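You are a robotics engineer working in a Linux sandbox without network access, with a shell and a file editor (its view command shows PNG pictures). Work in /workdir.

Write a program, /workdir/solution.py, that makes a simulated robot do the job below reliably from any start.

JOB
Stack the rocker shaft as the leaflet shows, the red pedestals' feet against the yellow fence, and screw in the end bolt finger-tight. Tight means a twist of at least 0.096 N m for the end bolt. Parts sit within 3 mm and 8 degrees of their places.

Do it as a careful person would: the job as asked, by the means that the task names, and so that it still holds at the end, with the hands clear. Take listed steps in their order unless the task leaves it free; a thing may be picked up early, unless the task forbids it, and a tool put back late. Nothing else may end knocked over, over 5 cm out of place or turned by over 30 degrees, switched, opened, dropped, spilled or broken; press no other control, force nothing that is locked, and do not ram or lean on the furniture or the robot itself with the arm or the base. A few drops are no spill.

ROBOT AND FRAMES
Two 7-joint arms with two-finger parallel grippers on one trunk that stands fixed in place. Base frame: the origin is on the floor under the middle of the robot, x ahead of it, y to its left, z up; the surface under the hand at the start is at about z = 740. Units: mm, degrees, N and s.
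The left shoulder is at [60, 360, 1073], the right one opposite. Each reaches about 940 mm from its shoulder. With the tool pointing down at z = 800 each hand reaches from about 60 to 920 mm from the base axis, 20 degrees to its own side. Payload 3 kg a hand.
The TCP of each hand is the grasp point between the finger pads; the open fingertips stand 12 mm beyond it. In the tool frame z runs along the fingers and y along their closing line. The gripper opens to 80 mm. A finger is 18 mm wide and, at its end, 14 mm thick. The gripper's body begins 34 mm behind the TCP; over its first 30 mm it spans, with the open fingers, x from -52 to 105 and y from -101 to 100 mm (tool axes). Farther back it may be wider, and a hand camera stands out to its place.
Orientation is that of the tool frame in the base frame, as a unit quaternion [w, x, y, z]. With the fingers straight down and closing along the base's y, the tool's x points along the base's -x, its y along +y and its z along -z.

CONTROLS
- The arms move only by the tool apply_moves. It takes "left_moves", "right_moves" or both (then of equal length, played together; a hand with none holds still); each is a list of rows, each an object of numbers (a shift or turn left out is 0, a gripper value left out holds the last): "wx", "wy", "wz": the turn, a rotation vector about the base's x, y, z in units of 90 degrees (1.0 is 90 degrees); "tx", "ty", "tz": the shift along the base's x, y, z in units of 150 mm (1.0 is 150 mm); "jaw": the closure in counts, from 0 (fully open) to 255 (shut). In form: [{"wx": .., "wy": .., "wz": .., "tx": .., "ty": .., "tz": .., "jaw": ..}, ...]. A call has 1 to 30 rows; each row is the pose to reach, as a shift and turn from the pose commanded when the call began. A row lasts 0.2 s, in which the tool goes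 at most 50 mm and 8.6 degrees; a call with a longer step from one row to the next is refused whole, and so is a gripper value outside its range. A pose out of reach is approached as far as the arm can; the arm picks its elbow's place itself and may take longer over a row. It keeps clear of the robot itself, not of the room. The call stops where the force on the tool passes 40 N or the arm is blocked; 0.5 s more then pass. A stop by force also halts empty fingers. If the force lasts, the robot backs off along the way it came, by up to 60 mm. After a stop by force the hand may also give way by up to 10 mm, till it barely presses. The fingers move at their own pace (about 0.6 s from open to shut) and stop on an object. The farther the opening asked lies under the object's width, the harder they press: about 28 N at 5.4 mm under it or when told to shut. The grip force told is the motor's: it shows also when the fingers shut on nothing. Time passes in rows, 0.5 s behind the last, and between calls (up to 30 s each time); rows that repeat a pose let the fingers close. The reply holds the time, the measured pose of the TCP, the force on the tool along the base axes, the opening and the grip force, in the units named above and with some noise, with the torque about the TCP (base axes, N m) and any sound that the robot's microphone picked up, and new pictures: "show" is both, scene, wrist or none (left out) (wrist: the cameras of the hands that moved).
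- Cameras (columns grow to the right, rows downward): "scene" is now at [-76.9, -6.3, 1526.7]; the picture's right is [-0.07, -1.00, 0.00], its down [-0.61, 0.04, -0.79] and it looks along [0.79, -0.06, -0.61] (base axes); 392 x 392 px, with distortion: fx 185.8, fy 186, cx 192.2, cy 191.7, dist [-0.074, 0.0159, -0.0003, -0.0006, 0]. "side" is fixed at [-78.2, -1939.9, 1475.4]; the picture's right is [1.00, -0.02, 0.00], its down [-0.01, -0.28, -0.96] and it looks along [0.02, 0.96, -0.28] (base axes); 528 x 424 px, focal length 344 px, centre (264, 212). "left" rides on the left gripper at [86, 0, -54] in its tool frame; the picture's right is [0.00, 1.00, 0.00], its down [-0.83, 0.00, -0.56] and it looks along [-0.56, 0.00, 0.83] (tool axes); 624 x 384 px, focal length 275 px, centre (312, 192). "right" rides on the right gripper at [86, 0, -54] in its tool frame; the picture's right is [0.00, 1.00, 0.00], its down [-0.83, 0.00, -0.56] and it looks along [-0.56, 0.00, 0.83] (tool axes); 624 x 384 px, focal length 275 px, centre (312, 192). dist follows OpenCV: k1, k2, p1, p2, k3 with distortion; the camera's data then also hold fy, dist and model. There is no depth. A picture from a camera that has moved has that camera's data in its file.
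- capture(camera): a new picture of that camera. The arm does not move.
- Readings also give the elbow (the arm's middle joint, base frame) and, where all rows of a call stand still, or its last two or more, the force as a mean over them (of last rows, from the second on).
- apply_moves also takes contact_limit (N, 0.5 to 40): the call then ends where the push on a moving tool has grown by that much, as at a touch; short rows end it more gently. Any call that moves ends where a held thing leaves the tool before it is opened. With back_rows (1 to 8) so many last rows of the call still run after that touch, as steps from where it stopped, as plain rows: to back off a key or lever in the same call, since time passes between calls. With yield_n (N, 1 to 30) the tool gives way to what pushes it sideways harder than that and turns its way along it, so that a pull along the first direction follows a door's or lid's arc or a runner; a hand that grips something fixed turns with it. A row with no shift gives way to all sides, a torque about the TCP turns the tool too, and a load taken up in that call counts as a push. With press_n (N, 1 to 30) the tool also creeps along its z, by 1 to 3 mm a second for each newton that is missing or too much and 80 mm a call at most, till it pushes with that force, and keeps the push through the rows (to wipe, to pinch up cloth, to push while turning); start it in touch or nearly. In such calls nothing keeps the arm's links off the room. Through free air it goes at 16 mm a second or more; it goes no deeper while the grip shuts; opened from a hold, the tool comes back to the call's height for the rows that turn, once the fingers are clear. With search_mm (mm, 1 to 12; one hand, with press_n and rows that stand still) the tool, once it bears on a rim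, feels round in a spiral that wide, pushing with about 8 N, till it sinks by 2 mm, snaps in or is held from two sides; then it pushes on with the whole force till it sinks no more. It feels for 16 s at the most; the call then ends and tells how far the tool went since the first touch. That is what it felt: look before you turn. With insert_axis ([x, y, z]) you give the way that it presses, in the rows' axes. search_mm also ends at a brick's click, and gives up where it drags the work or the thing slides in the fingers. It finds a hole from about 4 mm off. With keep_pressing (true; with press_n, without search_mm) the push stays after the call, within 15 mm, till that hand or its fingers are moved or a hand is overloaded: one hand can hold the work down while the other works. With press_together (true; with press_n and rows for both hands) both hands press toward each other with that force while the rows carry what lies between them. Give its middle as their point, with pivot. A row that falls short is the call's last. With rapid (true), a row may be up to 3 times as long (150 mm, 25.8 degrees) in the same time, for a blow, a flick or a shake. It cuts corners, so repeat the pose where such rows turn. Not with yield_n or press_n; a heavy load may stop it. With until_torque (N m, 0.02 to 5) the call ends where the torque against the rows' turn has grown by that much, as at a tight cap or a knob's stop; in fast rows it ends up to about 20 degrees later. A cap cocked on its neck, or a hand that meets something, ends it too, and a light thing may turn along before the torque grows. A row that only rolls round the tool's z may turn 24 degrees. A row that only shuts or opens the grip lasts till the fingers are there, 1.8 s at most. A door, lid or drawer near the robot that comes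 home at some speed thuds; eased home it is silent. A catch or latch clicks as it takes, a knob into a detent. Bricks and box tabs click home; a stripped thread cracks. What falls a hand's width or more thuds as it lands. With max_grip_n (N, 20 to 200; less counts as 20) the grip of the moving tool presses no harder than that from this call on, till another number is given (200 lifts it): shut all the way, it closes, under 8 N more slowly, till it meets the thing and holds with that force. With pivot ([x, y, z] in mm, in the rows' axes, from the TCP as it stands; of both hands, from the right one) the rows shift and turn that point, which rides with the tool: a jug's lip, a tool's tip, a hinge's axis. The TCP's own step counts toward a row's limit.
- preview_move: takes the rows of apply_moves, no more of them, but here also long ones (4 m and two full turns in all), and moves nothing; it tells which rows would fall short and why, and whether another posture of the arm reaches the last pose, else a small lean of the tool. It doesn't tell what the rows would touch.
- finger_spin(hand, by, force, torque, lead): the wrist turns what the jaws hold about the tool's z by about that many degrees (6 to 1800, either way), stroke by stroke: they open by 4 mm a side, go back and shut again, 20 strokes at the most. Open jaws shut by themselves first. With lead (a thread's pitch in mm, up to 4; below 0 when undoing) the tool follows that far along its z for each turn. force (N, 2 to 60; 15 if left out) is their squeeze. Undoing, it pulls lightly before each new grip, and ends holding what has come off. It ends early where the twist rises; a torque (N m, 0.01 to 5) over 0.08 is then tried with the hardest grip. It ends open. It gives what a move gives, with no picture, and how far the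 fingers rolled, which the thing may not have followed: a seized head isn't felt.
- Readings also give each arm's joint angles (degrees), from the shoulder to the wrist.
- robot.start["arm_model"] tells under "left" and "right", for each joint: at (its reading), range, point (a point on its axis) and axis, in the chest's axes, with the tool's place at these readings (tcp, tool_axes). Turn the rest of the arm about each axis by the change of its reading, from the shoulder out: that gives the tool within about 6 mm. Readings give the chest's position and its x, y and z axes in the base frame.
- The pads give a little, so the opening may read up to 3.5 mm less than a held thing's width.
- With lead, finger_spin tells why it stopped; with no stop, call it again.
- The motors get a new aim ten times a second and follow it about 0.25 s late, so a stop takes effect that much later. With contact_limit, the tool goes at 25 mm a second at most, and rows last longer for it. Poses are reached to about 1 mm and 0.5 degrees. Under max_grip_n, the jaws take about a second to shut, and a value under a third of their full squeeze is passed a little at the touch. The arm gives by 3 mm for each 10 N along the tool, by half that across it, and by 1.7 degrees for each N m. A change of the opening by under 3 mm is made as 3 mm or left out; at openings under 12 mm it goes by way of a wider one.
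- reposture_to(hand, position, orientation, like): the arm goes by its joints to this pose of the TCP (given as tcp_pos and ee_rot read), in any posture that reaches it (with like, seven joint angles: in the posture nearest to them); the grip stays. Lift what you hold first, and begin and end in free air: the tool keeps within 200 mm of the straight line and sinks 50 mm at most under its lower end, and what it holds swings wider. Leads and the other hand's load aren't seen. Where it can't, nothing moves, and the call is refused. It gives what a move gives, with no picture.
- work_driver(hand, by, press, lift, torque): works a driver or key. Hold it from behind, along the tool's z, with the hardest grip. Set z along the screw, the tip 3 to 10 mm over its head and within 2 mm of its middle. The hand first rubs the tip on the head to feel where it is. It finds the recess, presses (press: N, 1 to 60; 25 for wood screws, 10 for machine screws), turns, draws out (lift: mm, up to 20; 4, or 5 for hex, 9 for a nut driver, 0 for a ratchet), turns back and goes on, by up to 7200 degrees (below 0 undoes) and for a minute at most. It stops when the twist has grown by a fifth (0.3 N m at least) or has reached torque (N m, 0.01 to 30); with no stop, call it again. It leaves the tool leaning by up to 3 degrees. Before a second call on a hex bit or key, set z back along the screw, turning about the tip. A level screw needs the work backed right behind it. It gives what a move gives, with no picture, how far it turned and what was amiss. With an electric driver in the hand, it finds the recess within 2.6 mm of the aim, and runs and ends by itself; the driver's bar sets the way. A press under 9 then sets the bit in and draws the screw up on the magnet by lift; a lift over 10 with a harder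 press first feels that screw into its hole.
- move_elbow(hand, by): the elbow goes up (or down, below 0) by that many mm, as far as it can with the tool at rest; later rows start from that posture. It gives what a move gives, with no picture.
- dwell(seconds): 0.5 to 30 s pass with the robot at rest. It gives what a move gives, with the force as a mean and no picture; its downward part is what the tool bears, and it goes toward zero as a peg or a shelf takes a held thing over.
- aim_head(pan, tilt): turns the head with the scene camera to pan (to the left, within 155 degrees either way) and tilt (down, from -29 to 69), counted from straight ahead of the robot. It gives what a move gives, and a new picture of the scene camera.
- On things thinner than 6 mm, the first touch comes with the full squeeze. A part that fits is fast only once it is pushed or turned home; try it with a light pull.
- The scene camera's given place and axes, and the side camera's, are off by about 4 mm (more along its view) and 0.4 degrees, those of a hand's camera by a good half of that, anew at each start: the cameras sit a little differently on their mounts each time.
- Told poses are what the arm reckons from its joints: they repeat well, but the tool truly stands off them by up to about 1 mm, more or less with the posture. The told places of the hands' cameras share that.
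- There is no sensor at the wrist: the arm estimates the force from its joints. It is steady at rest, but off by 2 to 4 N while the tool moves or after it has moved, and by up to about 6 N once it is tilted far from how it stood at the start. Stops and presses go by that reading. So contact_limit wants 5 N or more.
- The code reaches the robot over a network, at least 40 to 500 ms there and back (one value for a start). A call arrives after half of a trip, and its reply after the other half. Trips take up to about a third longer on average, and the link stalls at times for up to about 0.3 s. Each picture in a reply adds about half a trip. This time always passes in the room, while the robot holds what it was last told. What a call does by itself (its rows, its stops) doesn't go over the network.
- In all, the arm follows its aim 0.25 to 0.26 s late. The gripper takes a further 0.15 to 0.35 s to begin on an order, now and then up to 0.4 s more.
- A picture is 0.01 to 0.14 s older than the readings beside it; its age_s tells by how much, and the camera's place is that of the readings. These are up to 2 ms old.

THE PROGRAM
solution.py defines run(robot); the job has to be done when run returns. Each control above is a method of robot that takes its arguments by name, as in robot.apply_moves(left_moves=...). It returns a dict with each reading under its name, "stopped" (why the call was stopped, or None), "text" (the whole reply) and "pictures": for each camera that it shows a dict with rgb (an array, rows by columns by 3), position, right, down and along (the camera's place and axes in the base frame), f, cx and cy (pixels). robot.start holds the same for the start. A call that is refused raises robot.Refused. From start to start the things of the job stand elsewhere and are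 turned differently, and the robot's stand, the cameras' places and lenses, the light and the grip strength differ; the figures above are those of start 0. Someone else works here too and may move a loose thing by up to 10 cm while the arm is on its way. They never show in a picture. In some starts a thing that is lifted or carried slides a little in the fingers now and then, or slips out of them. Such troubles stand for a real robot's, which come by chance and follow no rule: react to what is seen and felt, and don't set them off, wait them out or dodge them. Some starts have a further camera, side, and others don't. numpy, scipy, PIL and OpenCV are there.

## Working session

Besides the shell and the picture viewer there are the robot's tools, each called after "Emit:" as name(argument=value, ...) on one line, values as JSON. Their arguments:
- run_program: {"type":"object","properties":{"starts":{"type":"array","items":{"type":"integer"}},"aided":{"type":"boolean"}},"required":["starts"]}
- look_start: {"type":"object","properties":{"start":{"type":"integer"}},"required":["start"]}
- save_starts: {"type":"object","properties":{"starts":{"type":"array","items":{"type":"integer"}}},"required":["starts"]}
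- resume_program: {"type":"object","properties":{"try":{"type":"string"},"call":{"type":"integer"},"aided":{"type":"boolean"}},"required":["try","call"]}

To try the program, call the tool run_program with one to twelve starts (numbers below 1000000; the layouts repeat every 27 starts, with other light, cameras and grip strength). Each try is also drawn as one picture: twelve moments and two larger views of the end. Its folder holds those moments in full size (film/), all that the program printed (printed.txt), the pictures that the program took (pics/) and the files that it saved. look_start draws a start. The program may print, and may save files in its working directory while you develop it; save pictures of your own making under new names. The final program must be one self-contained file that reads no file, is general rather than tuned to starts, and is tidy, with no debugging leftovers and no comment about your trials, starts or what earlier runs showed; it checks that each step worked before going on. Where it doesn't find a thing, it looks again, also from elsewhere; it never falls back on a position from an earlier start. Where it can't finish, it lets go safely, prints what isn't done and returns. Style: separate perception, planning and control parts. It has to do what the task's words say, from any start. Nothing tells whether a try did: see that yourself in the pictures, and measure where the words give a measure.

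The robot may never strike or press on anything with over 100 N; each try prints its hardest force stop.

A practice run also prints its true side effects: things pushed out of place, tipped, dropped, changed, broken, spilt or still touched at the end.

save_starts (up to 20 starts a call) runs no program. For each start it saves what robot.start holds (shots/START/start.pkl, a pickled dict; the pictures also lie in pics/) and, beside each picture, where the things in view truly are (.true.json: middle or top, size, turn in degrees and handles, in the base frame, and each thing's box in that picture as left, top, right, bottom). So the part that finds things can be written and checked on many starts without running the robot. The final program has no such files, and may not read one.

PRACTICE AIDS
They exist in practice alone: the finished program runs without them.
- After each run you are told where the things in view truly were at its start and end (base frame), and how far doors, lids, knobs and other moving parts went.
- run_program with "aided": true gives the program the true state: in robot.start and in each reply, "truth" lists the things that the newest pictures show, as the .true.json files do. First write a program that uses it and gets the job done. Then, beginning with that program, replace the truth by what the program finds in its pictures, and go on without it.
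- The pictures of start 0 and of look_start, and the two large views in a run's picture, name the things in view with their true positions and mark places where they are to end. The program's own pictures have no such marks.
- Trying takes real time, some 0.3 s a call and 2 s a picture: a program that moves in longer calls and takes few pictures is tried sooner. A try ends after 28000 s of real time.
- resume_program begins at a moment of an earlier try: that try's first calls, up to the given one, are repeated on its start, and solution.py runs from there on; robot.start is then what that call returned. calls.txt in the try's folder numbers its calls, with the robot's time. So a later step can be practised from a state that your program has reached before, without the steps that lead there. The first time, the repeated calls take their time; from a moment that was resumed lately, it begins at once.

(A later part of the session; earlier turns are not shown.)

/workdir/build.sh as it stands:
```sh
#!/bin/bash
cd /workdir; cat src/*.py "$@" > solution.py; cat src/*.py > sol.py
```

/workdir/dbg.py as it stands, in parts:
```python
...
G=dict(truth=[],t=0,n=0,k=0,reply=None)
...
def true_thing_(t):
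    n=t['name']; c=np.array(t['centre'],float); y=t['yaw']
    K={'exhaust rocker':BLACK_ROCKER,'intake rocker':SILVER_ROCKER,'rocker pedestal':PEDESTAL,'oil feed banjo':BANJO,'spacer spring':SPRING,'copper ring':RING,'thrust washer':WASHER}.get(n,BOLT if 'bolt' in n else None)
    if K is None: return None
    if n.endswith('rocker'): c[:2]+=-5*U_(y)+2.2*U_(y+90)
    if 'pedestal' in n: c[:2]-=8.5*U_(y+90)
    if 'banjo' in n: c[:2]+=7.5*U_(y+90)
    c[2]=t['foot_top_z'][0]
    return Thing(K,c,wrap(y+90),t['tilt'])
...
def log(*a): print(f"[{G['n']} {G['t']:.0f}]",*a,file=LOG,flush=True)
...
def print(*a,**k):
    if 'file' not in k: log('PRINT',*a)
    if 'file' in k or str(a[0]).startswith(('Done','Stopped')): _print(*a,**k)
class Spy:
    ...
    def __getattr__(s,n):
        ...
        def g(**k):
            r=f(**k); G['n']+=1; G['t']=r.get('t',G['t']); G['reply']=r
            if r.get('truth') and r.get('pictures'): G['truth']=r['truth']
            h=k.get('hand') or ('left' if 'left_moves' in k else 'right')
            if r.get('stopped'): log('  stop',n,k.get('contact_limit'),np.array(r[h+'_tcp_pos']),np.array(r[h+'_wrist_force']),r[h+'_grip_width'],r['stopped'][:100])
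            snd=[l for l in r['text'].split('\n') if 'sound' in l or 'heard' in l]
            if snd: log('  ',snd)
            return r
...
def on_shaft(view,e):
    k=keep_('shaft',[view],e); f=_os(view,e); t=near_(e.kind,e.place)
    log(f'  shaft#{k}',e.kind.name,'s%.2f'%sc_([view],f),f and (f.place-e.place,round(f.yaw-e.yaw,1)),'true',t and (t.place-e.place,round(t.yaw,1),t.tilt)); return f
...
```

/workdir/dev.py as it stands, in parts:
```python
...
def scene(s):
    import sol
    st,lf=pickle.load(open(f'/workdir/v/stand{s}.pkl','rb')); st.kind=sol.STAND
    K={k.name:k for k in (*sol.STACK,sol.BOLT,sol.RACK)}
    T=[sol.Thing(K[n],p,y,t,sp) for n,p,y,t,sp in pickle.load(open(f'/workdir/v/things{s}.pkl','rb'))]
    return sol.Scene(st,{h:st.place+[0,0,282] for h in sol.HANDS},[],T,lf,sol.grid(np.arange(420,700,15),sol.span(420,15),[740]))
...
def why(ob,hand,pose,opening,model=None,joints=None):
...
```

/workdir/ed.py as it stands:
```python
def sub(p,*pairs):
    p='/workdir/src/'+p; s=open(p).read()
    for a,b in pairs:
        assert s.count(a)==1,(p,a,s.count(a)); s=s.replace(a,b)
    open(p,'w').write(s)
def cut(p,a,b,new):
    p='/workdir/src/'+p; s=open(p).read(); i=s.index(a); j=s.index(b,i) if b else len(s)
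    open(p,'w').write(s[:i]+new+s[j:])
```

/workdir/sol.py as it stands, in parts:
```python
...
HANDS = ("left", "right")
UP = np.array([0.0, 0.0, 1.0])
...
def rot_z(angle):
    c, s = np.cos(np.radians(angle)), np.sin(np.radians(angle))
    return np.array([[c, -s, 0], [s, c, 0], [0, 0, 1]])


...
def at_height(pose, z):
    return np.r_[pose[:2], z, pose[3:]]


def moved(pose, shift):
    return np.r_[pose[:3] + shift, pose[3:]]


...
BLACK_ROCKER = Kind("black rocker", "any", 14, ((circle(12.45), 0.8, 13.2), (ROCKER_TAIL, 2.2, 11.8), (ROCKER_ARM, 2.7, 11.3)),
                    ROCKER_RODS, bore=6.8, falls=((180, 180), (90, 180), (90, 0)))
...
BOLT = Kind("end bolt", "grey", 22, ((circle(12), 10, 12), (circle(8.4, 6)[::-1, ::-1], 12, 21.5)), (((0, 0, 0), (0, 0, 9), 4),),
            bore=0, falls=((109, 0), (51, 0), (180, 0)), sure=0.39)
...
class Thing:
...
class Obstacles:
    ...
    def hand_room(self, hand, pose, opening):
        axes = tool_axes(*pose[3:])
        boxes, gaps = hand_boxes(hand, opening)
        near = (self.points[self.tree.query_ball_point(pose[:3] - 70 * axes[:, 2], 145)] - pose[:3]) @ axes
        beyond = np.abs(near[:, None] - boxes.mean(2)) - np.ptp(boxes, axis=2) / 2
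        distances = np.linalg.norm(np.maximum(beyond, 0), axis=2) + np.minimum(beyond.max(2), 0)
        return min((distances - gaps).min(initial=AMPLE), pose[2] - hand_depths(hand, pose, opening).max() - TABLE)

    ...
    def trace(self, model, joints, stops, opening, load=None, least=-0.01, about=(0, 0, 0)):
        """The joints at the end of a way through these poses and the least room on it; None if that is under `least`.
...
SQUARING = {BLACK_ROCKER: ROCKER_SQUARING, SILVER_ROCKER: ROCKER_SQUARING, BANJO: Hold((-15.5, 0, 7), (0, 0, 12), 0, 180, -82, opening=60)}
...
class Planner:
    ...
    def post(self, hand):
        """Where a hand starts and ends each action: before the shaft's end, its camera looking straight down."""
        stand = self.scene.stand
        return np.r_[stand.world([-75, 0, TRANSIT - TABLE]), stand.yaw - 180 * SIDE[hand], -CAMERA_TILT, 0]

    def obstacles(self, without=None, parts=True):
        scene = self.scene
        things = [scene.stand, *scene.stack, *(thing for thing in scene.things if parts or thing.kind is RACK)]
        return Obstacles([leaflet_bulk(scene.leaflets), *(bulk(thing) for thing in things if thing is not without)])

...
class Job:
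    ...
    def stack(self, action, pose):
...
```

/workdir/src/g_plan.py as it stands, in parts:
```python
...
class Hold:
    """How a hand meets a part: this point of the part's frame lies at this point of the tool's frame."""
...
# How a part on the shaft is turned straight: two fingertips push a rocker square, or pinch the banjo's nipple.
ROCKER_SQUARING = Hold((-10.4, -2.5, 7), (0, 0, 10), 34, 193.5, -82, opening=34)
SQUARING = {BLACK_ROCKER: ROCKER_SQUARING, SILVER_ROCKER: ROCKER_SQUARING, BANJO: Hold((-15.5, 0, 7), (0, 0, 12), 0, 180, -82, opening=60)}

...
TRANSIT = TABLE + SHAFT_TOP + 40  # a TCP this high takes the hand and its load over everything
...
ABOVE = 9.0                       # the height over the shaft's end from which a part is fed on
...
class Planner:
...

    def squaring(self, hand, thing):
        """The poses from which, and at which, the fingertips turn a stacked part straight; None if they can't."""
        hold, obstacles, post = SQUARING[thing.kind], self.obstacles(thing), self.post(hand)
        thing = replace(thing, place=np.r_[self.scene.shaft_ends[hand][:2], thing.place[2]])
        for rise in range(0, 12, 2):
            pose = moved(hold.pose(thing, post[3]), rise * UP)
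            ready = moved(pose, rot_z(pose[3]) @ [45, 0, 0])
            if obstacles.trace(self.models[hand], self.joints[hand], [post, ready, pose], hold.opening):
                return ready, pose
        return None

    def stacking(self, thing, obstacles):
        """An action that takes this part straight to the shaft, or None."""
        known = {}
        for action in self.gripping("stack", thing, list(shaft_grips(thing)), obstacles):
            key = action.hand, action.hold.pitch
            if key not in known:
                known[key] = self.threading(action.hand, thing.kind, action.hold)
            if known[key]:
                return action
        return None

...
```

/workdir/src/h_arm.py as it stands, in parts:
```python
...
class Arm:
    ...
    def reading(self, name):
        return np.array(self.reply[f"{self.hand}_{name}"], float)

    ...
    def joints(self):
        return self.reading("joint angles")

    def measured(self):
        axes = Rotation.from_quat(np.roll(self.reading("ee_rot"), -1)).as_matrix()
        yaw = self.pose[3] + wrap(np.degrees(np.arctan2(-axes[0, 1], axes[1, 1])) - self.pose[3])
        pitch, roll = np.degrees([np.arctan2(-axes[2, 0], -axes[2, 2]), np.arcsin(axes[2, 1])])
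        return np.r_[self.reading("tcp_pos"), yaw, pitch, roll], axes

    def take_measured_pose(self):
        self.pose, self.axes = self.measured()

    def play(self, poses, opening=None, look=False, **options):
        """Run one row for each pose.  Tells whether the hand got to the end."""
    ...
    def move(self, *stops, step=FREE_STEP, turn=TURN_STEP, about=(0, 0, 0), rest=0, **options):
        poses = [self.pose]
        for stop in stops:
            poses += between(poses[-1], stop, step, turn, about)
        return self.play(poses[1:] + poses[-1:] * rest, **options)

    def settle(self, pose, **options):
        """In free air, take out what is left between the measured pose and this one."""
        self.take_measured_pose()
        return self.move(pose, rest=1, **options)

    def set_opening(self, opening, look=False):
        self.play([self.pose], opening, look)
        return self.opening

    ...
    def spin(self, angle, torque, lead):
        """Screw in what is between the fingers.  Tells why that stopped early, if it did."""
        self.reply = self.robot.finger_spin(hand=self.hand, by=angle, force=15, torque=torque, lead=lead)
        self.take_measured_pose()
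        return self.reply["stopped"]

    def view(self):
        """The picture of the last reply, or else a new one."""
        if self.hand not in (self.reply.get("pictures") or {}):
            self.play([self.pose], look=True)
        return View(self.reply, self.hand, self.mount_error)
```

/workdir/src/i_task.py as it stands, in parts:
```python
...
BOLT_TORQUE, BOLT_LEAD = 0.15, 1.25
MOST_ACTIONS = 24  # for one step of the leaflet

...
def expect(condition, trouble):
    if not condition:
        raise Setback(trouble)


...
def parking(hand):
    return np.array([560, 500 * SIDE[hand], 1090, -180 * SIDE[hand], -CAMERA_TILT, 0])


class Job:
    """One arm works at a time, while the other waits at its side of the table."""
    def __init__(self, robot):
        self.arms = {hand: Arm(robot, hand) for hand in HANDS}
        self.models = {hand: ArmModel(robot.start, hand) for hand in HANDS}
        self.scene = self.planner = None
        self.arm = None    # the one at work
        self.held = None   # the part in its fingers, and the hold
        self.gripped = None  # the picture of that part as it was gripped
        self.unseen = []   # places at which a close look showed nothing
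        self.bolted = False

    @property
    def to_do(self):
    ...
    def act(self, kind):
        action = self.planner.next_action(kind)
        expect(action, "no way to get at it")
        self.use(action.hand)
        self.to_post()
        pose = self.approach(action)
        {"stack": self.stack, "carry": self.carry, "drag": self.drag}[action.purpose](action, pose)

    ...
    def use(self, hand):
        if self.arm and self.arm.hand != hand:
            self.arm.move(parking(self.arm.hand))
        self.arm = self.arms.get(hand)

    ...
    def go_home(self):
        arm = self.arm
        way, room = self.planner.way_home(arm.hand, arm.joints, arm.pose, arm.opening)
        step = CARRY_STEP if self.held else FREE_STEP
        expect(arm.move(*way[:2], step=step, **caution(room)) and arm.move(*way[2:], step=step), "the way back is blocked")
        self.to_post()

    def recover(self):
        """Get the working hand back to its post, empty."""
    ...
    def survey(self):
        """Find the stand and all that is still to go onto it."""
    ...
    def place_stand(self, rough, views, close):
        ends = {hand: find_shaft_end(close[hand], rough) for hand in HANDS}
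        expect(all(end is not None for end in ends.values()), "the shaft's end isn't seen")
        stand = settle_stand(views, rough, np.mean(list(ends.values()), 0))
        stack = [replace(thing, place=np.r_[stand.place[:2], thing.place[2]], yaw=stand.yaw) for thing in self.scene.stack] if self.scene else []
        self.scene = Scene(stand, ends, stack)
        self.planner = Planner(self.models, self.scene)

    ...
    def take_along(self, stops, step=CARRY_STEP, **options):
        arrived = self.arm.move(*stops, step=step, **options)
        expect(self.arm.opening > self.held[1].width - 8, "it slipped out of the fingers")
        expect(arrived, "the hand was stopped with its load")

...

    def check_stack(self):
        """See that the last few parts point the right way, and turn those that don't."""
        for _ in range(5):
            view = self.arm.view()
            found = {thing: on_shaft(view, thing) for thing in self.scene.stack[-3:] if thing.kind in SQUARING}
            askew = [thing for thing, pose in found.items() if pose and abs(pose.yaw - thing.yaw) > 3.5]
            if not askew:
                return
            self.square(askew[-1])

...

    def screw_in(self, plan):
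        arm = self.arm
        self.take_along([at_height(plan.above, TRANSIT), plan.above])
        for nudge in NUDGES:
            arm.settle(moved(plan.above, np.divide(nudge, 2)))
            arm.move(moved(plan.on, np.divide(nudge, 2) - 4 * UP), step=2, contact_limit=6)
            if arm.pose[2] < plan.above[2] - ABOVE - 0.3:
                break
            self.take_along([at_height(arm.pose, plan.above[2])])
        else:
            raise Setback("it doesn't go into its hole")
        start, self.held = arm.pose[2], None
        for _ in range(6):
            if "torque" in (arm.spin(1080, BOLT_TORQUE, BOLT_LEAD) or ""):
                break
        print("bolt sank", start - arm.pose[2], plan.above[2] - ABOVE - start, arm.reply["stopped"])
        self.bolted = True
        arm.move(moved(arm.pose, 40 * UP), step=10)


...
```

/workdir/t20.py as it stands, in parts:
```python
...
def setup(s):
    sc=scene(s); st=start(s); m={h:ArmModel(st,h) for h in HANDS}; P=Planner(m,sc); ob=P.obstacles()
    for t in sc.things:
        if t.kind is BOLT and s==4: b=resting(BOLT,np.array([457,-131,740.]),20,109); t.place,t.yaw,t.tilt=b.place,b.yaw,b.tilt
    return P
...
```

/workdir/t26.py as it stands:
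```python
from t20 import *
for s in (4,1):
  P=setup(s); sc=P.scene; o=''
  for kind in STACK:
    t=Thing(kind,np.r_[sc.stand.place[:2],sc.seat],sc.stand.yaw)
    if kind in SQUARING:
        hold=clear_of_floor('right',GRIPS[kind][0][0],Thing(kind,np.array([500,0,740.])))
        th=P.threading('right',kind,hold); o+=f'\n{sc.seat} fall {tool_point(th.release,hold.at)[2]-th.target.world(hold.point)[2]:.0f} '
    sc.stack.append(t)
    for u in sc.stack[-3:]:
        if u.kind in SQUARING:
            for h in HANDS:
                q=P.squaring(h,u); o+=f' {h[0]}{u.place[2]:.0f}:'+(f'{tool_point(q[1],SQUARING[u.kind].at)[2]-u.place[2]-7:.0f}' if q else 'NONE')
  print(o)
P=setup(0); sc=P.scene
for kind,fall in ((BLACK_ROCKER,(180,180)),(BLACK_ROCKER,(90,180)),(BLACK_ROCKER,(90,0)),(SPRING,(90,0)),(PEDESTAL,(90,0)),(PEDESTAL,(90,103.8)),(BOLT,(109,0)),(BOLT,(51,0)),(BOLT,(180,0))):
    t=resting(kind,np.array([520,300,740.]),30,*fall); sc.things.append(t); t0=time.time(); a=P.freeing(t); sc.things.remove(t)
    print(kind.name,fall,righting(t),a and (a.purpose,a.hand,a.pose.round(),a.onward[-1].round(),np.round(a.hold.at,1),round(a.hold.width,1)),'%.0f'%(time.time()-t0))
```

```bash
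cd /workdir; cat src/e_find.py
```

```text
# ======================================================================================================
# Perception: finding the stand and the things on the table
# ======================================================================================================

MAP_CORNER, MAP_SHAPE, MAP_CELL = np.array([315.0, -660.0]), (470, 880), 1.5


def find_stand(views):
    """The stand to within a few mm, by its yellow fence and its grey plate; None if the views don't show it."""
    fence = grid([32, 37], span(18, 9), np.arange(45, FENCE_TOP, 20))
    inner, outer = (along_outline(PLATE * scale, PLATE_TOP, 16)[0] for scale in (0.92, 1.08))
    colours = [(view.colour("yellow"), view.colour("grey")) for view in views]

    def scores(places, yaw):
        def seen(view, image, points):
            return view.lookup(image, view.project(places[:, None] + points @ rot_z(yaw).T)).mean(1)
        return np.mean([seen(view, yellow, fence) + seen(view, grey, inner) - seen(view, grey, outer)
                        for view, (yellow, grey) in zip(views, colours)], 0)

    places = grid(np.arange(450, 920, 5), span(350, 5), [TABLE])
    places = places[scores(places, 0).argmax()] + grid(span(24, 2), span(24, 2), [0])
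    yaws = span(30, 3)
    table = np.array([scores(places, yaw) for yaw in yaws])
    turn, place = np.unravel_index(table.argmax(), table.shape)
    return Thing(STAND, places[place], yaws[turn]) if table.max() > 0.4 else None


def find_shaft_end(views, stand):
    """The middle of the shaft's end face, from close views; None if they don't show it."""
    guess = Thing(SHAFT_END, stand.place + SHAFT_TOP * UP)
    guess, score = match_thing(views, guess, grid(span(8, 0.5), span(8, 0.5), span(3, 1)))
    return fit_thing(views, guess, (3, 3, 3, 0.01, 0.01))[0].place if score > 0.4 else None


def settle_stand(views, rough, shaft_end):
    """The stand under this end of its shaft, with its exact turn."""
    stand, _ = match_thing(views, replace(rough, place=np.r_[shaft_end[:2], TABLE]), np.zeros((1, 3)), span(5, 1))
    return replace(stand, yaw=fit_thing(views, stand, (1, 1, 1, 3, 0.01))[0].yaw)


def map_cells(places):
    return (np.asarray(places)[..., :2] - MAP_CORNER) / MAP_CELL


def paint(mask, outline, value=1):
    cv2.fillPoly(mask, [np.round(outline[:, ::-1] * 8).astype(np.int32)], value, shift=3)


def footprint(kind):
    """Outlines that together cover what a thing hides of the table."""
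    boxes = [rectangle(min(a[0], b[0]), max(a[0], b[0]), a[1] - r, a[1] + r) for a, b, r in kind.rods if a[2] == b[2]]
    return [outline for outline, _, _ in kind.slabs] + boxes


def grown(mask, reach):
    return cv2.distanceTransform((mask == 0).astype(np.uint8), cv2.DIST_L2, 5) <= reach / MAP_CELL


class TableMap:
    """Several views laid onto level planes, in which they agree only on what truly is at that height."""

    def __init__(self, views, stand, stacked):
        self.views, self.stand = views, stand
        self.blind = [view.finger_mask(2) for view in views]
        tall = (prism(FENCE * 1.08, 0, FENCE_TOP + 3), prism(circle(SHAFT_RADIUS + 2), 0, SHAFT_TOP + 3),
                prism(rectangle(-16, 30, -40, 30), COLLAR_TOP, COLLAR_TOP + stacked) * bool(stacked))
        for (view, blind), corners in product(zip(views, self.blind), tall):
            view.fill(blind, view.project(stand.world(corners)))

    def layers(self, image_of, z):
        """For each view its image as it lies on the plane at height z; nan where the view shows nothing."""
        layers = []
        for view, blind in zip(self.views, self.blind):
            places = np.c_[view.eye[:2] + rectangle(-30, 30, -30, 30), np.full(4, z)]
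            warp = cv2.getPerspectiveTransform(map_cells(places)[:, ::-1].astype(np.float32), view.project(places).astype(np.float32))
            image = np.where(blind, np.nan, image_of(view)).astype(np.float32)
            layers.append(cv2.warpPerspective(image, warp, MAP_SHAPE[::-1], borderValue=np.nan,
                                              flags=cv2.INTER_LINEAR | cv2.WARP_INVERSE_MAP))
        return np.sort(layers, 0)

    def agreed(self, image_of, z, share):
        """The value that this share of the views, of those that see the place, stays under."""
        layers = self.layers(image_of, z)
        rank = np.maximum(np.isfinite(layers).sum(0, keepdims=True) - 1, 0) * share
        low, high = (np.take_along_axis(layers, step(rank).astype(int), 0)[0] for step in (np.floor, np.ceil))
        return np.nan_to_num((low + high) / 2)

    def colour(self, name, z):
        solid = self.agreed(lambda view: view.colour("any"), z, 0.1)
        return solid if name == "any" else np.minimum(solid, self.agreed(lambda view: view.colour(name), z, 0.7))

    def best_views(self, place, count=4):
        """The nearest views that have a clear sight of this place."""
        spots = place + grid(span(20, 10), span(20, 10), [10])

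        def cost(pair):
            view, blind = pair
            return np.linalg.norm(view.eye - place) + 1000 * np.mean(~view.lookup(blind == 0, view.project(spots)))
        pairs = sorted(zip(self.views, self.blind), key=cost)
        return [view for view, _ in pairs[:count] if cost((view, _)) < cost(pairs[0]) + 300]

    def sample(self, image_of, points):
        """For each view that sees most of these points, the median of its image there."""
        values = []
        for view, blind in zip(self.views, self.blind):
            pixels = view.project(points)
            seen = view.lookup(blind == 0, pixels)
            if seen.mean() > 0.6:
                values.append(np.median(view.lookup(image_of(view), pixels)[seen]))
        return np.array(values or [0.0])


def template(kind, yaw):
    """Weights that sum up a colour map over the thing, less the same over a band round it."""
    reach = int((max(np.linalg.norm(outline, axis=1).max() for outline in footprint(kind)) + 9) / MAP_CELL)
    body, bore = (np.zeros((2 * reach + 1,) * 2, np.uint8) for _ in range(2))
    for outline in footprint(kind):
        paint(body, outline @ rot_z(yaw)[:2, :2].T / MAP_CELL + reach)
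    if kind.bore:
        paint(bore, circle(kind.bore - 1) / MAP_CELL + reach)
    inside = ~grown(1 - body, 1.6) & (bore == 0) | (body > 0) & (bore == 0) & kind.round
    band = grown(body, 7) & ~grown(body, 1.6)
    return (inside / inside.sum() - band / band.sum()).astype(np.float32)


def search(image, kind, z, least):
    """The places in a colour map where a thing of this kind may lie, best first."""
    yaws = [0] if kind.round or kind is BOLT else np.arange(0, 180, 2) if kind is RACK else np.arange(0, 360, 6)
    templates = [template(kind, yaw) for yaw in yaws]
    reach, found = len(templates[0]), []
    _, _, boxes, _ = cv2.connectedComponentsWithStats(grown(image > 0.4, 5).astype(np.uint8))
    for left, top, width, height, area in boxes[1:]:
        if area < 0.5 * np.sum(templates[0] > 0):
            continue
        corner = np.maximum([top - reach // 2, left - reach // 2], 0)
        patch = image[corner[0]:top + height + reach // 2, corner[1]:left + width + reach // 2]
        scores = np.array([cv2.filter2D(patch, -1, weights, borderType=cv2.BORDER_CONSTANT) for weights in templates])
        best = scores.max(0)
        for row, column in np.argwhere((best == cv2.dilate(best, np.ones((9, 9)))) & (best > least)):
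            place = np.r_[MAP_CORNER + MAP_CELL * (corner + [row, column]), z]
            found.append((best[row, column], Thing(kind, place, wrap(yaws[scores[:, row, column].argmax()]))))
    return [thing for _, thing in sorted(found, key=lambda pair: -pair[0])]


def covered_by(thing):
    mask = np.zeros(MAP_SHAPE, np.uint8)
    for outline in footprint(thing.kind) if thing.upright else [None]:
        corners = map_cells(thing.world(thing.kind.corners if outline is None else prism(outline, 0, 0)))
        paint(mask, corners[ConvexHull(corners).vertices])
    return mask > 0


def find_surroundings(table_map):
    """The part of the map that is not table top, and points along the feet of the leaflets."""
    solid = (table_map.colour("any", TABLE) > 0.5) & ~grown(covered_by(table_map.stand), 25)
    unseen = np.isnan(table_map.layers(lambda view: view.light, TABLE)[0]) & ~grown(covered_by(table_map.stand), 25)
    large = cv2.morphologyEx(cv2.medianBlur((solid | unseen).astype(np.uint8), 5), cv2.MORPH_OPEN, np.ones((61, 61)),
                             borderType=cv2.BORDER_REPLICATE)
    first = int(map_cells(table_map.stand.place)[0])
    behind = (large * solid)[first:]
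    feet = [(first + behind[:, column].argmax(), column) for column in range(0, MAP_SHAPE[1], 3)
            if behind[:, column].any() and not behind[:40, column].any()]
    return large > 0, MAP_CORNER + MAP_CELL * np.reshape(feet, (-1, 2))


def confirm(views, rough):
    """The pose that the edges in these views give to a roughly placed thing, and how well they agree."""
    kind = rough.kind
    turns = span(3, 1.5) if kind is RACK else span(12, 6) if not rough.upright else \
        [0] if kind.round else span(24, 12) if kind is BOLT else span(12, 6)
    thing, _ = match_thing(views, rough, grid(span(9, 1.5), span(9, 1.5), [0]), turns)
    return match_thing(views, thing, grid(span(1, 0.5), span(1, 0.5), [0]), np.array(turns) / 4)


def any_pose(views, kind, spot):
    """The best of all the poses in which a thing may lie on about this spot."""
    shifts = grid(span(14, 2), span(14, 2), [0])
    trials = [match_thing(views[:2], resting(kind, spot, yaw, *fall), shifts) for fall in ((0, 0), *kind.falls)
              for yaw in range(-180, 180, 360 if kind.round and not fall[0] else 15)]
    trials.sort(key=lambda trial: -trial[1])
    return max((confirm(views, thing) for thing, _ in trials[:4]), key=lambda trial: trial[1])


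class Finder:
    """Explains the table map thing by thing."""

    def __init__(self, table_map, surroundings):
        self.map = table_map
        border = grown(surroundings, 40)
        border[int(map_cells(table_map.stand.place)[0] + 60 / MAP_CELL):] = False
        self.floors = {TABLE: ~(border | grown(surroundings, 6) | grown(covered_by(table_map.stand), 1.5))}
        self.things = []

    def keep_best(self, trials, count, least):
        kept = []
        for thing, score in sorted(trials, key=lambda trial: -trial[1]):
            if len(kept) < count and score > least and self.floors[thing.floor][covered_by(thing)].mean() > 0.55:
                thing.score = score
                kept.append(thing)
                for free in self.floors.values():
                    free &= ~grown(covered_by(thing), 2)
        self.things += kept
        return kept

    def collect(self, kind, count, height):
        """Keep up to `count` things of this kind; they show best at this height above what they lie on."""
        if count <= 0:
            return []
        images = {floor: self.map.colour(kind.colour if floor == TABLE else kind.colour.replace("any", "grey"), floor + height)
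                  for floor in self.floors}

        def roughs(shape, least, most):
            return [(rough, self.map.best_views(rough.place)) for floor, image in images.items()
                    for rough in search(image * self.floors[floor], shape, floor, least)[:most]]

        trials = [confirm(views, rough) for rough, views in roughs(kind, 0.25 if kind.round else 0.4, 3 * count + 3)]
        kept = self.keep_best(trials, count, kind.sure)
        if len(kept) < count:
            trials = [any_pose(views, kind, rough.place) for rough, views in roughs(SPRING, 0.15, count - len(kept) + 1)]
            kept += self.keep_best(trials, count - len(kept), 0.2)
        return kept

    def top(self, channel, thing, radius):
        """What each view shows in this channel on a circle round the bore."""
        points = thing.middle + np.c_[circle(radius), np.full(24, thing.kind.height / 2)]
        return self.map.sample(lambda view: getattr(view, channel), points)

    def collect_from_pegs(self, rack):
        self.floors[TABLE + RACK_TOP] = grown(covered_by(rack), 14)
        for place in rack.world(PEGS):
            views, shifts = self.map.best_views(place), grid(span(3, 0.5), span(3, 0.5), [0])
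            peg = Thing(RING, place)
            duller = np.median(self.top("warm", peg, 20)) - np.median(self.top("warm", peg, 10)) > 0.06
            thing, score = match_thing(views, Thing(WASHER if duller else RING, place), shifts)
            thing.score = score
            if score > thing.kind.sure:
                self.things.append(thing)
                self.floors[TABLE + RACK_TOP] &= ~grown(covered_by(thing), 6)

    def tell_rockers_apart(self, rockers, blacks, silvers):
        """Glare can make a black rocker look pale, so each counts as dark as its darkest view."""
        shades = [self.top("light", rocker, 9.8).min() for rocker in rockers]
        for rank, index in enumerate(np.argsort(shades)):
            black = rank < blacks if len(rockers) == blacks + silvers else shades[index] < -0.32
            rockers[index].kind = BLACK_ROCKER if black else SILVER_ROCKER


def find_things(table_map, surroundings, wanted):
    """The rack, and of each kind as many parts as the list `wanted` holds, if the map shows so many."""
    finder = Finder(table_map, surroundings)
    finder.collect(PEDESTAL, wanted.count(PEDESTAL), 18)
    for rack in finder.collect(RACK, 1, 12):
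        finder.collect_from_pegs(rack)
    finder.collect(SPRING, wanted.count(SPRING), 15)
    blacks, silvers = wanted.count(BLACK_ROCKER), wanted.count(SILVER_ROCKER)
    finder.tell_rockers_apart(finder.collect(BLACK_ROCKER, blacks + silvers, 12), blacks, silvers)
    for kind, height in ((BANJO, 9), (RING, 4), (BOLT, 14), (WASHER, 4)):
        finder.collect(kind, wanted.count(kind) - sum(thing.kind is kind for thing in finder.things), height)
    return finder.things
```

```bash
cd /workdir; export OMP_NUM_THREADS=1; ./build.sh dbg.py; cat > t27.py <<'E'
from t20 import *
for s in (4,1,0):
  P=setup(s); sc=P.scene
  t=Thing(BLACK_ROCKER,np.r_[sc.stand.place[:2],sc.seat],sc.stand.yaw); sc.stack.append(t)
  from dataclasses import replace
  for h in HANDS:
    for pitch in (-82,-75,-68,-60):
      hold=replace(SQUARING[BLACK_ROCKER],pitch=pitch)
      for rise in (0,4):
        pose=moved(hold.pose(t,P.post(h)[3]),rise*UP)
        print(s,h,pitch,rise,why(P.obstacles(t),h,pose,hold.opening,P.models[h],P.joints[h]))
E
python3 t27.py
```

```text
4 left -82 0 f0:-0.3@[655.  73. 771.] F0:-0.3@[643. 127. 771.] F1:1.6@[632. 117. 771.] plug:-8.5@[592.  96. 759.] table plug -7.8 arm0,10:-4 j[   1.   54.   35.  119. -144.   89.  -30.]
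4 left -82 4 plug:-8.5@[592.  96. 759.] table plug -3.8 arm0,10:-0 j[   0.   54.   35.  119. -144.   89.  -30.]
4 left -75 0 f0:-0.4@[655.  73. 771.] F0:-0.4@[643. 127. 771.] plug:-7.8@[588.  96. 759.] table plug -0.8 arm0,10:21 j[  -2.   52.   37.  119. -140.   80.  -32.]
4 left -75 4 plug:-7.8@[588.  96. 759.] arm0,10:25 j[  -2.   51.   37.  119. -140.   80.  -32.]
4 left -68 0 f0:0.0@[655.  73. 771.] F0:0.4@[643. 127. 771.] plug:-6.2@[585.  96. 759.] arm1,8:39 j[  -3.   49.   37.  119. -136.   72.  -35.]
4 left -68 4 plug:-5.7@[584.  97. 759.] arm1,8:43 j[  -4.   49.   38.  119. -135.   72.  -35.]
4 left -60 0 f0:0.8@[651.  73. 771.] F0:0.3@[640. 121. 771.] plug:-1.9@[582.  99. 759.] cam:-3.5@[654.  97. 895.] arm0,8:52 j[  -6.   47.   38.  117. -130.   62.  -39.]
4 left -60 4 plug:1.4@[582.  99. 759.] cam:-2.8@[654.  97. 907.] arm0,8:55 j[  -6.   47.   38.  118. -130.   62.  -39.]
4 right -82 0 f0:-0.3@[655.  73. 771.] F0:-0.3@[643. 127. 771.] F1:1.6@[632. 117. 771.] plug:-8.5@[592.  96. 759.] table plug -7.8 arm0,10:-4 j[  24.   56.   21.  101. -153.   66.  -27.]
4 right -82 4 plug:-8.5@[592.  96. 759.] table plug -3.8 arm0,10:-0 j[  24.   55.   22.  101. -153.   66.  -27.]
4 right -75 0 f0:-0.4@[655.  73. 771.] F0:-0.4@[643. 127. 771.] plug:-7.8@[588.  96. 759.] table plug -0.8 arm0,10:21 j[  23.   54.   22.  100. -149.   58.  -31.]
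4 right -75 4 plug:-7.8@[588.  96. 759.] arm0,10:25 j[  22.   54.   23.  100. -149.   57.  -31.]
4 right -68 0 f0:0.0@[655.  73. 771.] F0:0.4@[643. 127. 771.] plug:-6.2@[585.  96. 759.] arm1,8:39 j[  21.   53.   23.   98. -144.   49.  -36.]
4 right -68 4 plug:-5.7@[584.  97. 759.] arm1,8:43 j[  21.   53.   23.   99. -144.   49.  -36.]
4 right -60 0 f0:0.8@[651.  73. 771.] F0:0.3@[640. 121. 771.] plug:-1.9@[582.  99. 759.] cam:-3.5@[654.  97. 895.] arm0,8:52 j[  19.   53.   24.   96. -136.   40.  -44.]
4 right -60 4 plug:1.4@[582.  99. 759.] cam:-2.8@[654.  97. 907.] arm0,8:55 j[  19.   52.   24.   96. -136.   40.  -44.]
1 left -82 0 f0:-1.6@[755. -78. 772.] f1:1.7@[743. -78. 772.] F0:-1.6@[743. -24. 772.] F1:1.0@[733. -33. 772.] plug:-4.9@[701. -80. 751.] table plug -7.8 arm0,9:-12 j[  30.   67.   14.   76. -125.   68.  -39.]
1 left -82 4 plug:-4.4@[701. -80. 751.] table plug -3.8 arm0,9:-9 j[  30.   66.   15.   76. -124.   68.  -39.]
1 left -75 0 f0:-1.6@[755. -78. 772.] F0:-1.1@[743. -24. 772.] plug:-0.5@[701. -84. 751.] table plug -0.8 arm0,9:8 j[  29.   65.   15.   76. -120.   62.  -43.]
1 left -75 4 plug:0.4@[701. -84. 751.] arm0,9:12 j[  29.   64.   15.   76. -120.   62.  -43.]
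1 left -68 0 f0:-0.6@[755. -78. 772.] F0:-0.8@[741. -30. 772.] arm0,9:29 j[  27.   63.   16.   76. -114.   56.  -48.]
1 left -68 4  arm0,9:33 j[  27.   63.   16.   76. -114.   56.  -48.]
1 left -60 0 f0:-0.4@[751. -78. 772.] F0:-0.8@[741. -30. 772.] cam:-4.2@[754. -54. 896.] arm0,8:48 j[  24.   62.   18.   76. -107.   50.  -55.]
1 left -60 4 cam:-2.2@[754. -54. 896.] arm0,8:51 j[  24.   62.   18.   76. -107.   50.  -55.]
1 right -82 0 f0:-1.6@[755. -78. 772.] f1:1.7@[743. -78. 772.] F0:-1.6@[743. -24. 772.] F1:1.0@[733. -33. 772.] plug:-4.9@[701. -80. 751.] table plug -7.8 arm0,9:-12 j[  39.   54.  -13.   98. -160.   52.    0.]
1 right -82 4 plug:-4.4@[701. -80. 751.] table plug -3.8 arm0,9:-9 j[  39.   54.  -13.   99. -160.   52.    1.]
1 right -75 0 f0:-1.6@[755. -78. 772.] F0:-1.1@[743. -24. 772.] plug:-0.5@[701. -84. 751.] table plug -0.8 arm0,9:8 j[  40.   53.  -15.   96. -160.   41.    1.]
1 right -75 4 plug:0.4@[701. -84. 751.] arm0,9:12 j[  40.   52.  -15.   96. -160.   41.    1.]
1 right -68 0 f0:-0.6@[755. -78. 772.] F0:-0.8@[741. -30. 772.] arm0,9:29 j[  24.   51.    1.   94. -160.   34.  -13.]
1 right -68 4  arm0,9:33 j[  22.   50.    3.   94. -160.   34.  -15.]
1 right -60 0 f0:-0.4@[751. -78. 772.] F0:-0.8@[741. -30. 772.] cam:-4.2@[754. -54. 896.] arm0,8:48 j[   0.   55.   27.   92. -153.   30.  -42.]
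1 right -60 4 cam:-2.2@[754. -54. 896.] arm0,8:51 j[   0.   55.   27.   92. -153.   30.  -42.]
0 left -82 0 f0:-0.6@[705. -27. 771.] f1:2.0@[693. -27. 771.] F0:-0.7@[693.  27. 771.] F1:1.4@[682.  17. 771.] body:1.8@[ 616. -122.  768.] plug:-4.8@[651. -29. 750.] hdl:-7.5@[ 600. -115.  768.] table plug -7.8 arm0,8:-11 j[  23.   58.   20.   96. -130.   76.  -32.]
0 left -82 4 plug:-4.2@[651. -29. 750.] hdl:-7.2@[ 599. -115.  768.] table plug -3.8 arm0,8:-7 j[  23.   58.   20.   96. -130.   76.  -32.]
0 left -75 0 f0:-0.8@[705. -27. 771.] F0:-0.8@[693.  27. 771.] plug:-0.3@[651. -33. 750.] table plug -0.8 arm0,8:5 j[  21.   56.   21.   96. -127.   69.  -35.]
0 left -75 4 plug:0.7@[651. -33. 750.] arm0,8:9 j[  21.   55.   21.   97. -126.   69.  -35.]
0 left -68 0 f0:-0.2@[705. -27. 771.] F0:0.1@[690.  21. 771.] arm0,8:21 j[  20.   54.   21.   96. -122.   61.  -39.]
0 left -68 4  arm0,8:25 j[  20.   54.   21.   96. -122.   61.  -39.]
0 left -60 0 f0:0.4@[701. -27. 771.] F0:0.0@[690.  21. 771.] cam:-3.9@[704.  -3. 895.] arm0,8:38 j[  18.   53.   22.   95. -115.   54.  -45.]
0 left -60 4 cam:-2.5@[704.  -3. 907.] arm0,8:42 j[  18.   52.   22.   96. -115.   54.  -45.]
0 right -82 0 f0:-0.6@[705. -27. 771.] f1:2.0@[693. -27. 771.] F0:-0.7@[693.  27. 771.] F1:1.4@[682.  17. 771.] body:1.8@[ 616. -122.  768.] plug:-4.8@[651. -29. 750.] hdl:-2.4@[576.  -2. 758.] table plug -7.8 arm0,8:-11 j[  23.   51.   11.  105. -160.   61.  -16.]
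0 right -82 4 plug:-4.2@[651. -29. 750.] hdl:1.5@[576.  -2. 758.] table plug -3.8 arm0,8:-7 j[  22.   51.   11.  105. -160.   61.  -17.]
0 right -75 0 f0:-0.8@[705. -27. 771.] F0:-0.8@[693.  27. 771.] plug:-0.3@[651. -33. 750.] table plug -0.8 arm0,8:5 j[  12.   52.   21.  104. -160.   54.  -25.]
0 right -75 4 plug:0.7@[651. -33. 750.] arm0,8:9 j[  11.   51.   22.  104. -160.   54.  -26.]
0 right -68 0 f0:-0.2@[705. -27. 771.] F0:0.1@[690.  21. 771.] arm0,8:21 j[   7.   52.   26.  102. -156.   46.  -33.]
0 right -68 4  arm0,8:25 j[   7.   52.   26.  102. -156.   46.  -33.]
0 right -60 0 f0:0.4@[701. -27. 771.] F0:0.0@[690.  21. 771.] cam:-3.9@[704.  -3. 895.] arm0,8:38 j[   7.   52.   26.   99. -148.   36.  -40.]
0 right -60 4 cam:-2.5@[704.  -3. 907.] arm0,8:42 j[   6.   51.   26.   99. -147.   36.  -40.]
```

```bash
cd /workdir
python3 - <<'E'
from ed import *
cut('g_plan.py','    def squaring(self, hand, thing):','    def stacking(self','''    def squaring(self, hand, thing):
        """The poses from which, and at which, the fingertips turn a stacked part straight; None if they can't."""
        hold, obstacles, post = SQUARING[thing.kind], self.obstacles(thing), self.post(hand)
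        thing = replace(thing, place=np.r_[self.scene.shaft_ends[hand][:2], thing.place[2]])
        for pitch, rise in product((-82, -75, -68), range(0, 10, 2)):
            pose = moved(replace(hold, pitch=pitch).pose(thing, post[3]), rise * UP)
            ready = moved(pose, rot_z(pose[3]) @ [45, 0, 10])
            if obstacles.hand_room(hand, pose, hold.opening) >= 0 and \\
                    obstacles.trace(self.models[hand], self.joints[hand], [post, ready, pose], hold.opening):
                return ready, pose
        return None

''')
sub('g_plan.py',("Hold((-10.4, -2.5, 7), (0, 0, 10), 34, 193.5, -82, opening=34)","Hold((-10.4, -2.5, 7), (0, 0, 10), 34, 193.5, opening=34)"),
("Hold((-15.5, 0, 7), (0, 0, 12), 0, 180, -82, opening=60)","Hold((-15.5, 0, 7), (0, 0, 12), 0, opening=60)"))
cut('i_task.py','    def check_stack(self):','    def screw_in(self','''    def look_at_stack(self, things):
        """Note which of these parts don't point the right way."""
        for thing in things:
            found = thing.kind in SQUARING and on_shaft(self.arm.view(), thing)
            if found:
                (self.askew.add if abs(found.yaw - thing.yaw) > ASKEW else self.askew.discard)(thing)

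    def check_stack(self):
        """See that the last few parts point the right way, and turn those that don't once the hand can get at them."""
        stack = self.scene.stack
        self.look_at_stack(stack[-3:])
        for _ in range(4):
            plans = ((index, self.planner.squaring(self.arm.hand, thing)) for index, thing in enumerate(stack) if thing in self.askew)
            index, plan = next((entry for entry in plans if entry[1]), (None, None))
            if plan is None:
                return
            self.square(SQUARING[stack[index].kind], *plan)
            self.askew.discard(stack[index])
            self.look_at_stack(stack[max(0, index - 2):index + 3])

    def square(self, hold, ready, pose):
        arm = self.arm
        if np.linalg.norm(arm.pose[:3] - ready[:3]) > 5:
            self.go_home()
        expect(arm.move(ready, opening=hold.opening), "the hand was stopped before the stack")
        arm.settle(ready)
        arm.move(pose, step=3, contact_limit=7)
        if hold.width < hold.opening:
            arm.set_opening(hold.width)
            arm.set_opening(hold.opening)
        arm.move(ready, step=15, rest=1, look=True)

''')
sub('i_task.py',("        self.bolted = False\n\n","        self.askew = set()  # parts on the shaft that are still to be turned straight\n        self.bolted = False\n\n"),
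("MOST_ACTIONS = 24","ASKEW = 3.5  # degrees from which a stacked part is turned straight\nMOST_ACTIONS = 24"),
("""        stack = [replace(thing, place=np.r_[stand.place[:2], thing.place[2]], yaw=stand.yaw) for thing in self.scene.stack] if self.scene else []
""","""        stack = self.scene.stack if self.scene else []
        for thing in stack:
            thing.place, thing.yaw = np.r_[stand.place[:2], thing.place[2]], stand.yaw
"""))
E
cat > x_bolt.py <<'E'

# ---- experiment: bolt only ----
def tb():
    t=[t for t in G['truth'] if 'bolt' in t['name']]
    return t and (t[0]['centre'],t[0]['foot_top_z'],t[0]['tilt'],t[0]['yaw'])
def work(self):
    for hand, arm in self.arms.items():
        arm.move(np.r_[parking(hand)[:2], 1120, arm.pose[3:]], parking(hand))
    outdated=True
    for attempt in range(10):
        try:
            if outdated: self.survey(); outdated=False; self.planner.cornered=lambda:[]
            self.act(BOLT)
        except ChangeOfPlan as trouble:
            print(trouble); outdated |= isinstance(trouble, Setback); self.recover()
        if self.bolted: break
    self.use(None)
Job.work=work
def screw_in(self, plan):
    arm=self.arm
    self.take_along([at_height(plan.above, TRANSIT), plan.above])
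    log('above',plan.above,'on',plan.on,'end',self.scene.shaft_ends[arm.hand],[ (t['name'],t['centre']) for t in G['truth'] if 'stand' in t['name'] or 'shaft' in t['name']])
    def st(tag,look=True):
        if look: arm.view()
        log(tag,np.round(arm.measured()[0]-moved(plan.above,-ABOVE*UP),2).tolist(),arm.reading('wrist_force'),arm.opening,look and tb())
    st('rest')
    for nudge in ((0,0,0),(1.5,0,0),(3,0,0),(0,3,0),(-4.5,0,0),(0,0,0)):
        arm.settle(moved(plan.above, nudge)); st(f'n{nudge}',False)
        arm.move(moved(plan.on, np.array(nudge) - 4 * UP), step=1.5, contact_limit=6); st('  touch')
        if nudge==(0,0,0) and G.get('again'): break
        G['again']=1
        arm.move(at_height(arm.pose, plan.above[2]))
    p0=arm.pose.copy()
    arm.play([p0]*3,press_n=5); arm.take_measured_pose(); st('pressed')
    p1=arm.pose.copy()
    arm.play([p1+[0,0,0,-k*12,0,0] for k in range(1,11)],press_n=5); arm.take_measured_pose(); st('turned'); log(arm.reply['text'][:300])
    p2=arm.pose.copy()
    arm.move(moved(p2,4*UP),step=1,contact_limit=6); st('pull')
    arm.move(moved(p2,-UP),step=1,contact_limit=6); st('back')
    self.held=None
    for _ in range(6):
        r=arm.spin(1080, BOLT_TORQUE, BOLT_LEAD); log(r,'|',arm.reply['text'][:400].replace('\n',' / ')); st('spun')
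        if r: break
    self.bolted=True
    arm.move(moved(arm.pose, 40 * UP), step=10); st('end')
Job.screw_in=screw_in
E
./build.sh dbg.py x_bolt.py; OMP_NUM_THREADS=1 python3 t26.py | head -42
```

```text
774.0 fall 17  l774:NONE r774:NONE l774:NONE r774:NONE
806.0 fall 0  l774:NONE r774:NONE l806:0 r806:0 l806:0 r806:0
840.0 fall 0  l806:0 r806:0 l840:0 r840:0 l840:0 r840:0
872.0 fall 0  l840:0 r840:0 l872:0 r872:0 l872:0 r872:0
891.0 fall 0  l872:0 r872:0 l891:0 r891:0 l891:0 r891:0
906.0 fall 0  l891:0 r891:0 l906:0 r906:0 l906:0 r906:0
938.0 fall 0  l906:0 r906:0 l938:0 r938:0 l938:0 r938:0
972.0 fall 8  l938:0 r938:0 l972:0 r972:0 l972:0 r972:0
1004.0 fall 0  l972:0 r972:0 l1004:0 r1004:0 l1004:0 r1004:0

774.0 fall 10  l774:4 r774:4 l774:4 r774:4
806.0 fall 0  l774:4 r774:4 l806:0 r806:0 l806:0 r806:0
840.0 fall 0  l806:0 r806:0 l840:0 r840:0 l840:0 r840:0
872.0 fall 0  l840:0 r840:0 l872:0 r872:0 l872:0 r872:0
891.0 fall 0  l872:0 r872:0 l891:0 r891:0 l891:0 r891:0
906.0 fall 0  l891:0 r891:0 l906:0 r906:0 l906:0 r906:0
938.0 fall 0  l906:0 r906:0 l938:0 r938:0 l938:0 r938:0
972.0 fall 8  l938:0 r938:0 l972:0 r972:0 l972:0 r972:0
1004.0 fall 0  l972:0 r972:0 l1004:0 r1004:0 l1004:0 r1004:0
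black rocker (180, 180) (90, 103) ('carry', 'left', array([ 520.,  306.,  756., -150.,   26.,    0.]), array([ 486.,  163.,  761., -135.,  -51.,    0.]), array([1.6, 0. , 9.2]), np.float64(66.7)) 0
black rocker (90, 180) (0, 23) ('carry', 'left', array([ 520.,  306.,  762., -150.,   24.,    0.]), array([ 488.,  166.,  756., -135.,  -43.,    0.]), array([0., 0., 6.]), np.float64(66.7)) 1
black rocker (90, 0) (0, 23) ('carry', 'left', array([ 525.,  297.,  759., -150.,   24.,    0.]), array([ 496.,  159.,  756., -135.,  -43.,    0.]), array([0., 0., 6.]), np.float64(66.7)) 1
blue spring (90, 0) (0, 23) ('carry', 'left', array([ 522.,  301.,  756., -150.,   24.,    0.]), array([ 492.,  162.,  757., -135.,  -43.,    0.]), array([0. , 0. , 6.1]), np.float64(19.8)) 1
red pedestal (90, 0) (0, 23) ('carry', 'left', array([ 522.,  301.,  766., -150.,   24.,    0.]), array([ 499.,  169.,  761., -135.,  -43.,    0.]), array([0., 0., 6.]), np.float64(37.0)) 1
red pedestal (90, 103.8) (0, 23) ('carry', 'left', array([ 517.,  310.,  761., -150.,   24.,    0.]), array([ 483.,  168.,  759., -135.,  -43.,    0.]), array([0., 0., 6.]), np.float64(45.7)) 1
end bolt (109, 0) (51, 51) ('carry', 'left', array([ 521.,  301.,  757., -150.,   16.,    0.]), array([ 492.,  162.,  756., -135.,  -42.,    0.]), array([0., 0., 6.]), np.float64(23.2)) 0
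end bolt (51, 0) (0, 0) ('carry', 'left', array([ 521.,  301.,  756., -150.,   10.,    0.]), array([ 492.,  162.,  756., -135.,  -41.,    0.]), array([0., 0., 6.]), np.float64(23.2)) 0
end bolt (180, 0) (109, 109) ('carry', 'left', array([ 522.,  301.,  756., -150.,   26.,    0.]), array([ 492.,  162.,  756., -135.,  -45.,    0.]), array([0., 0., 6.]), np.float64(23.2)) 0
```

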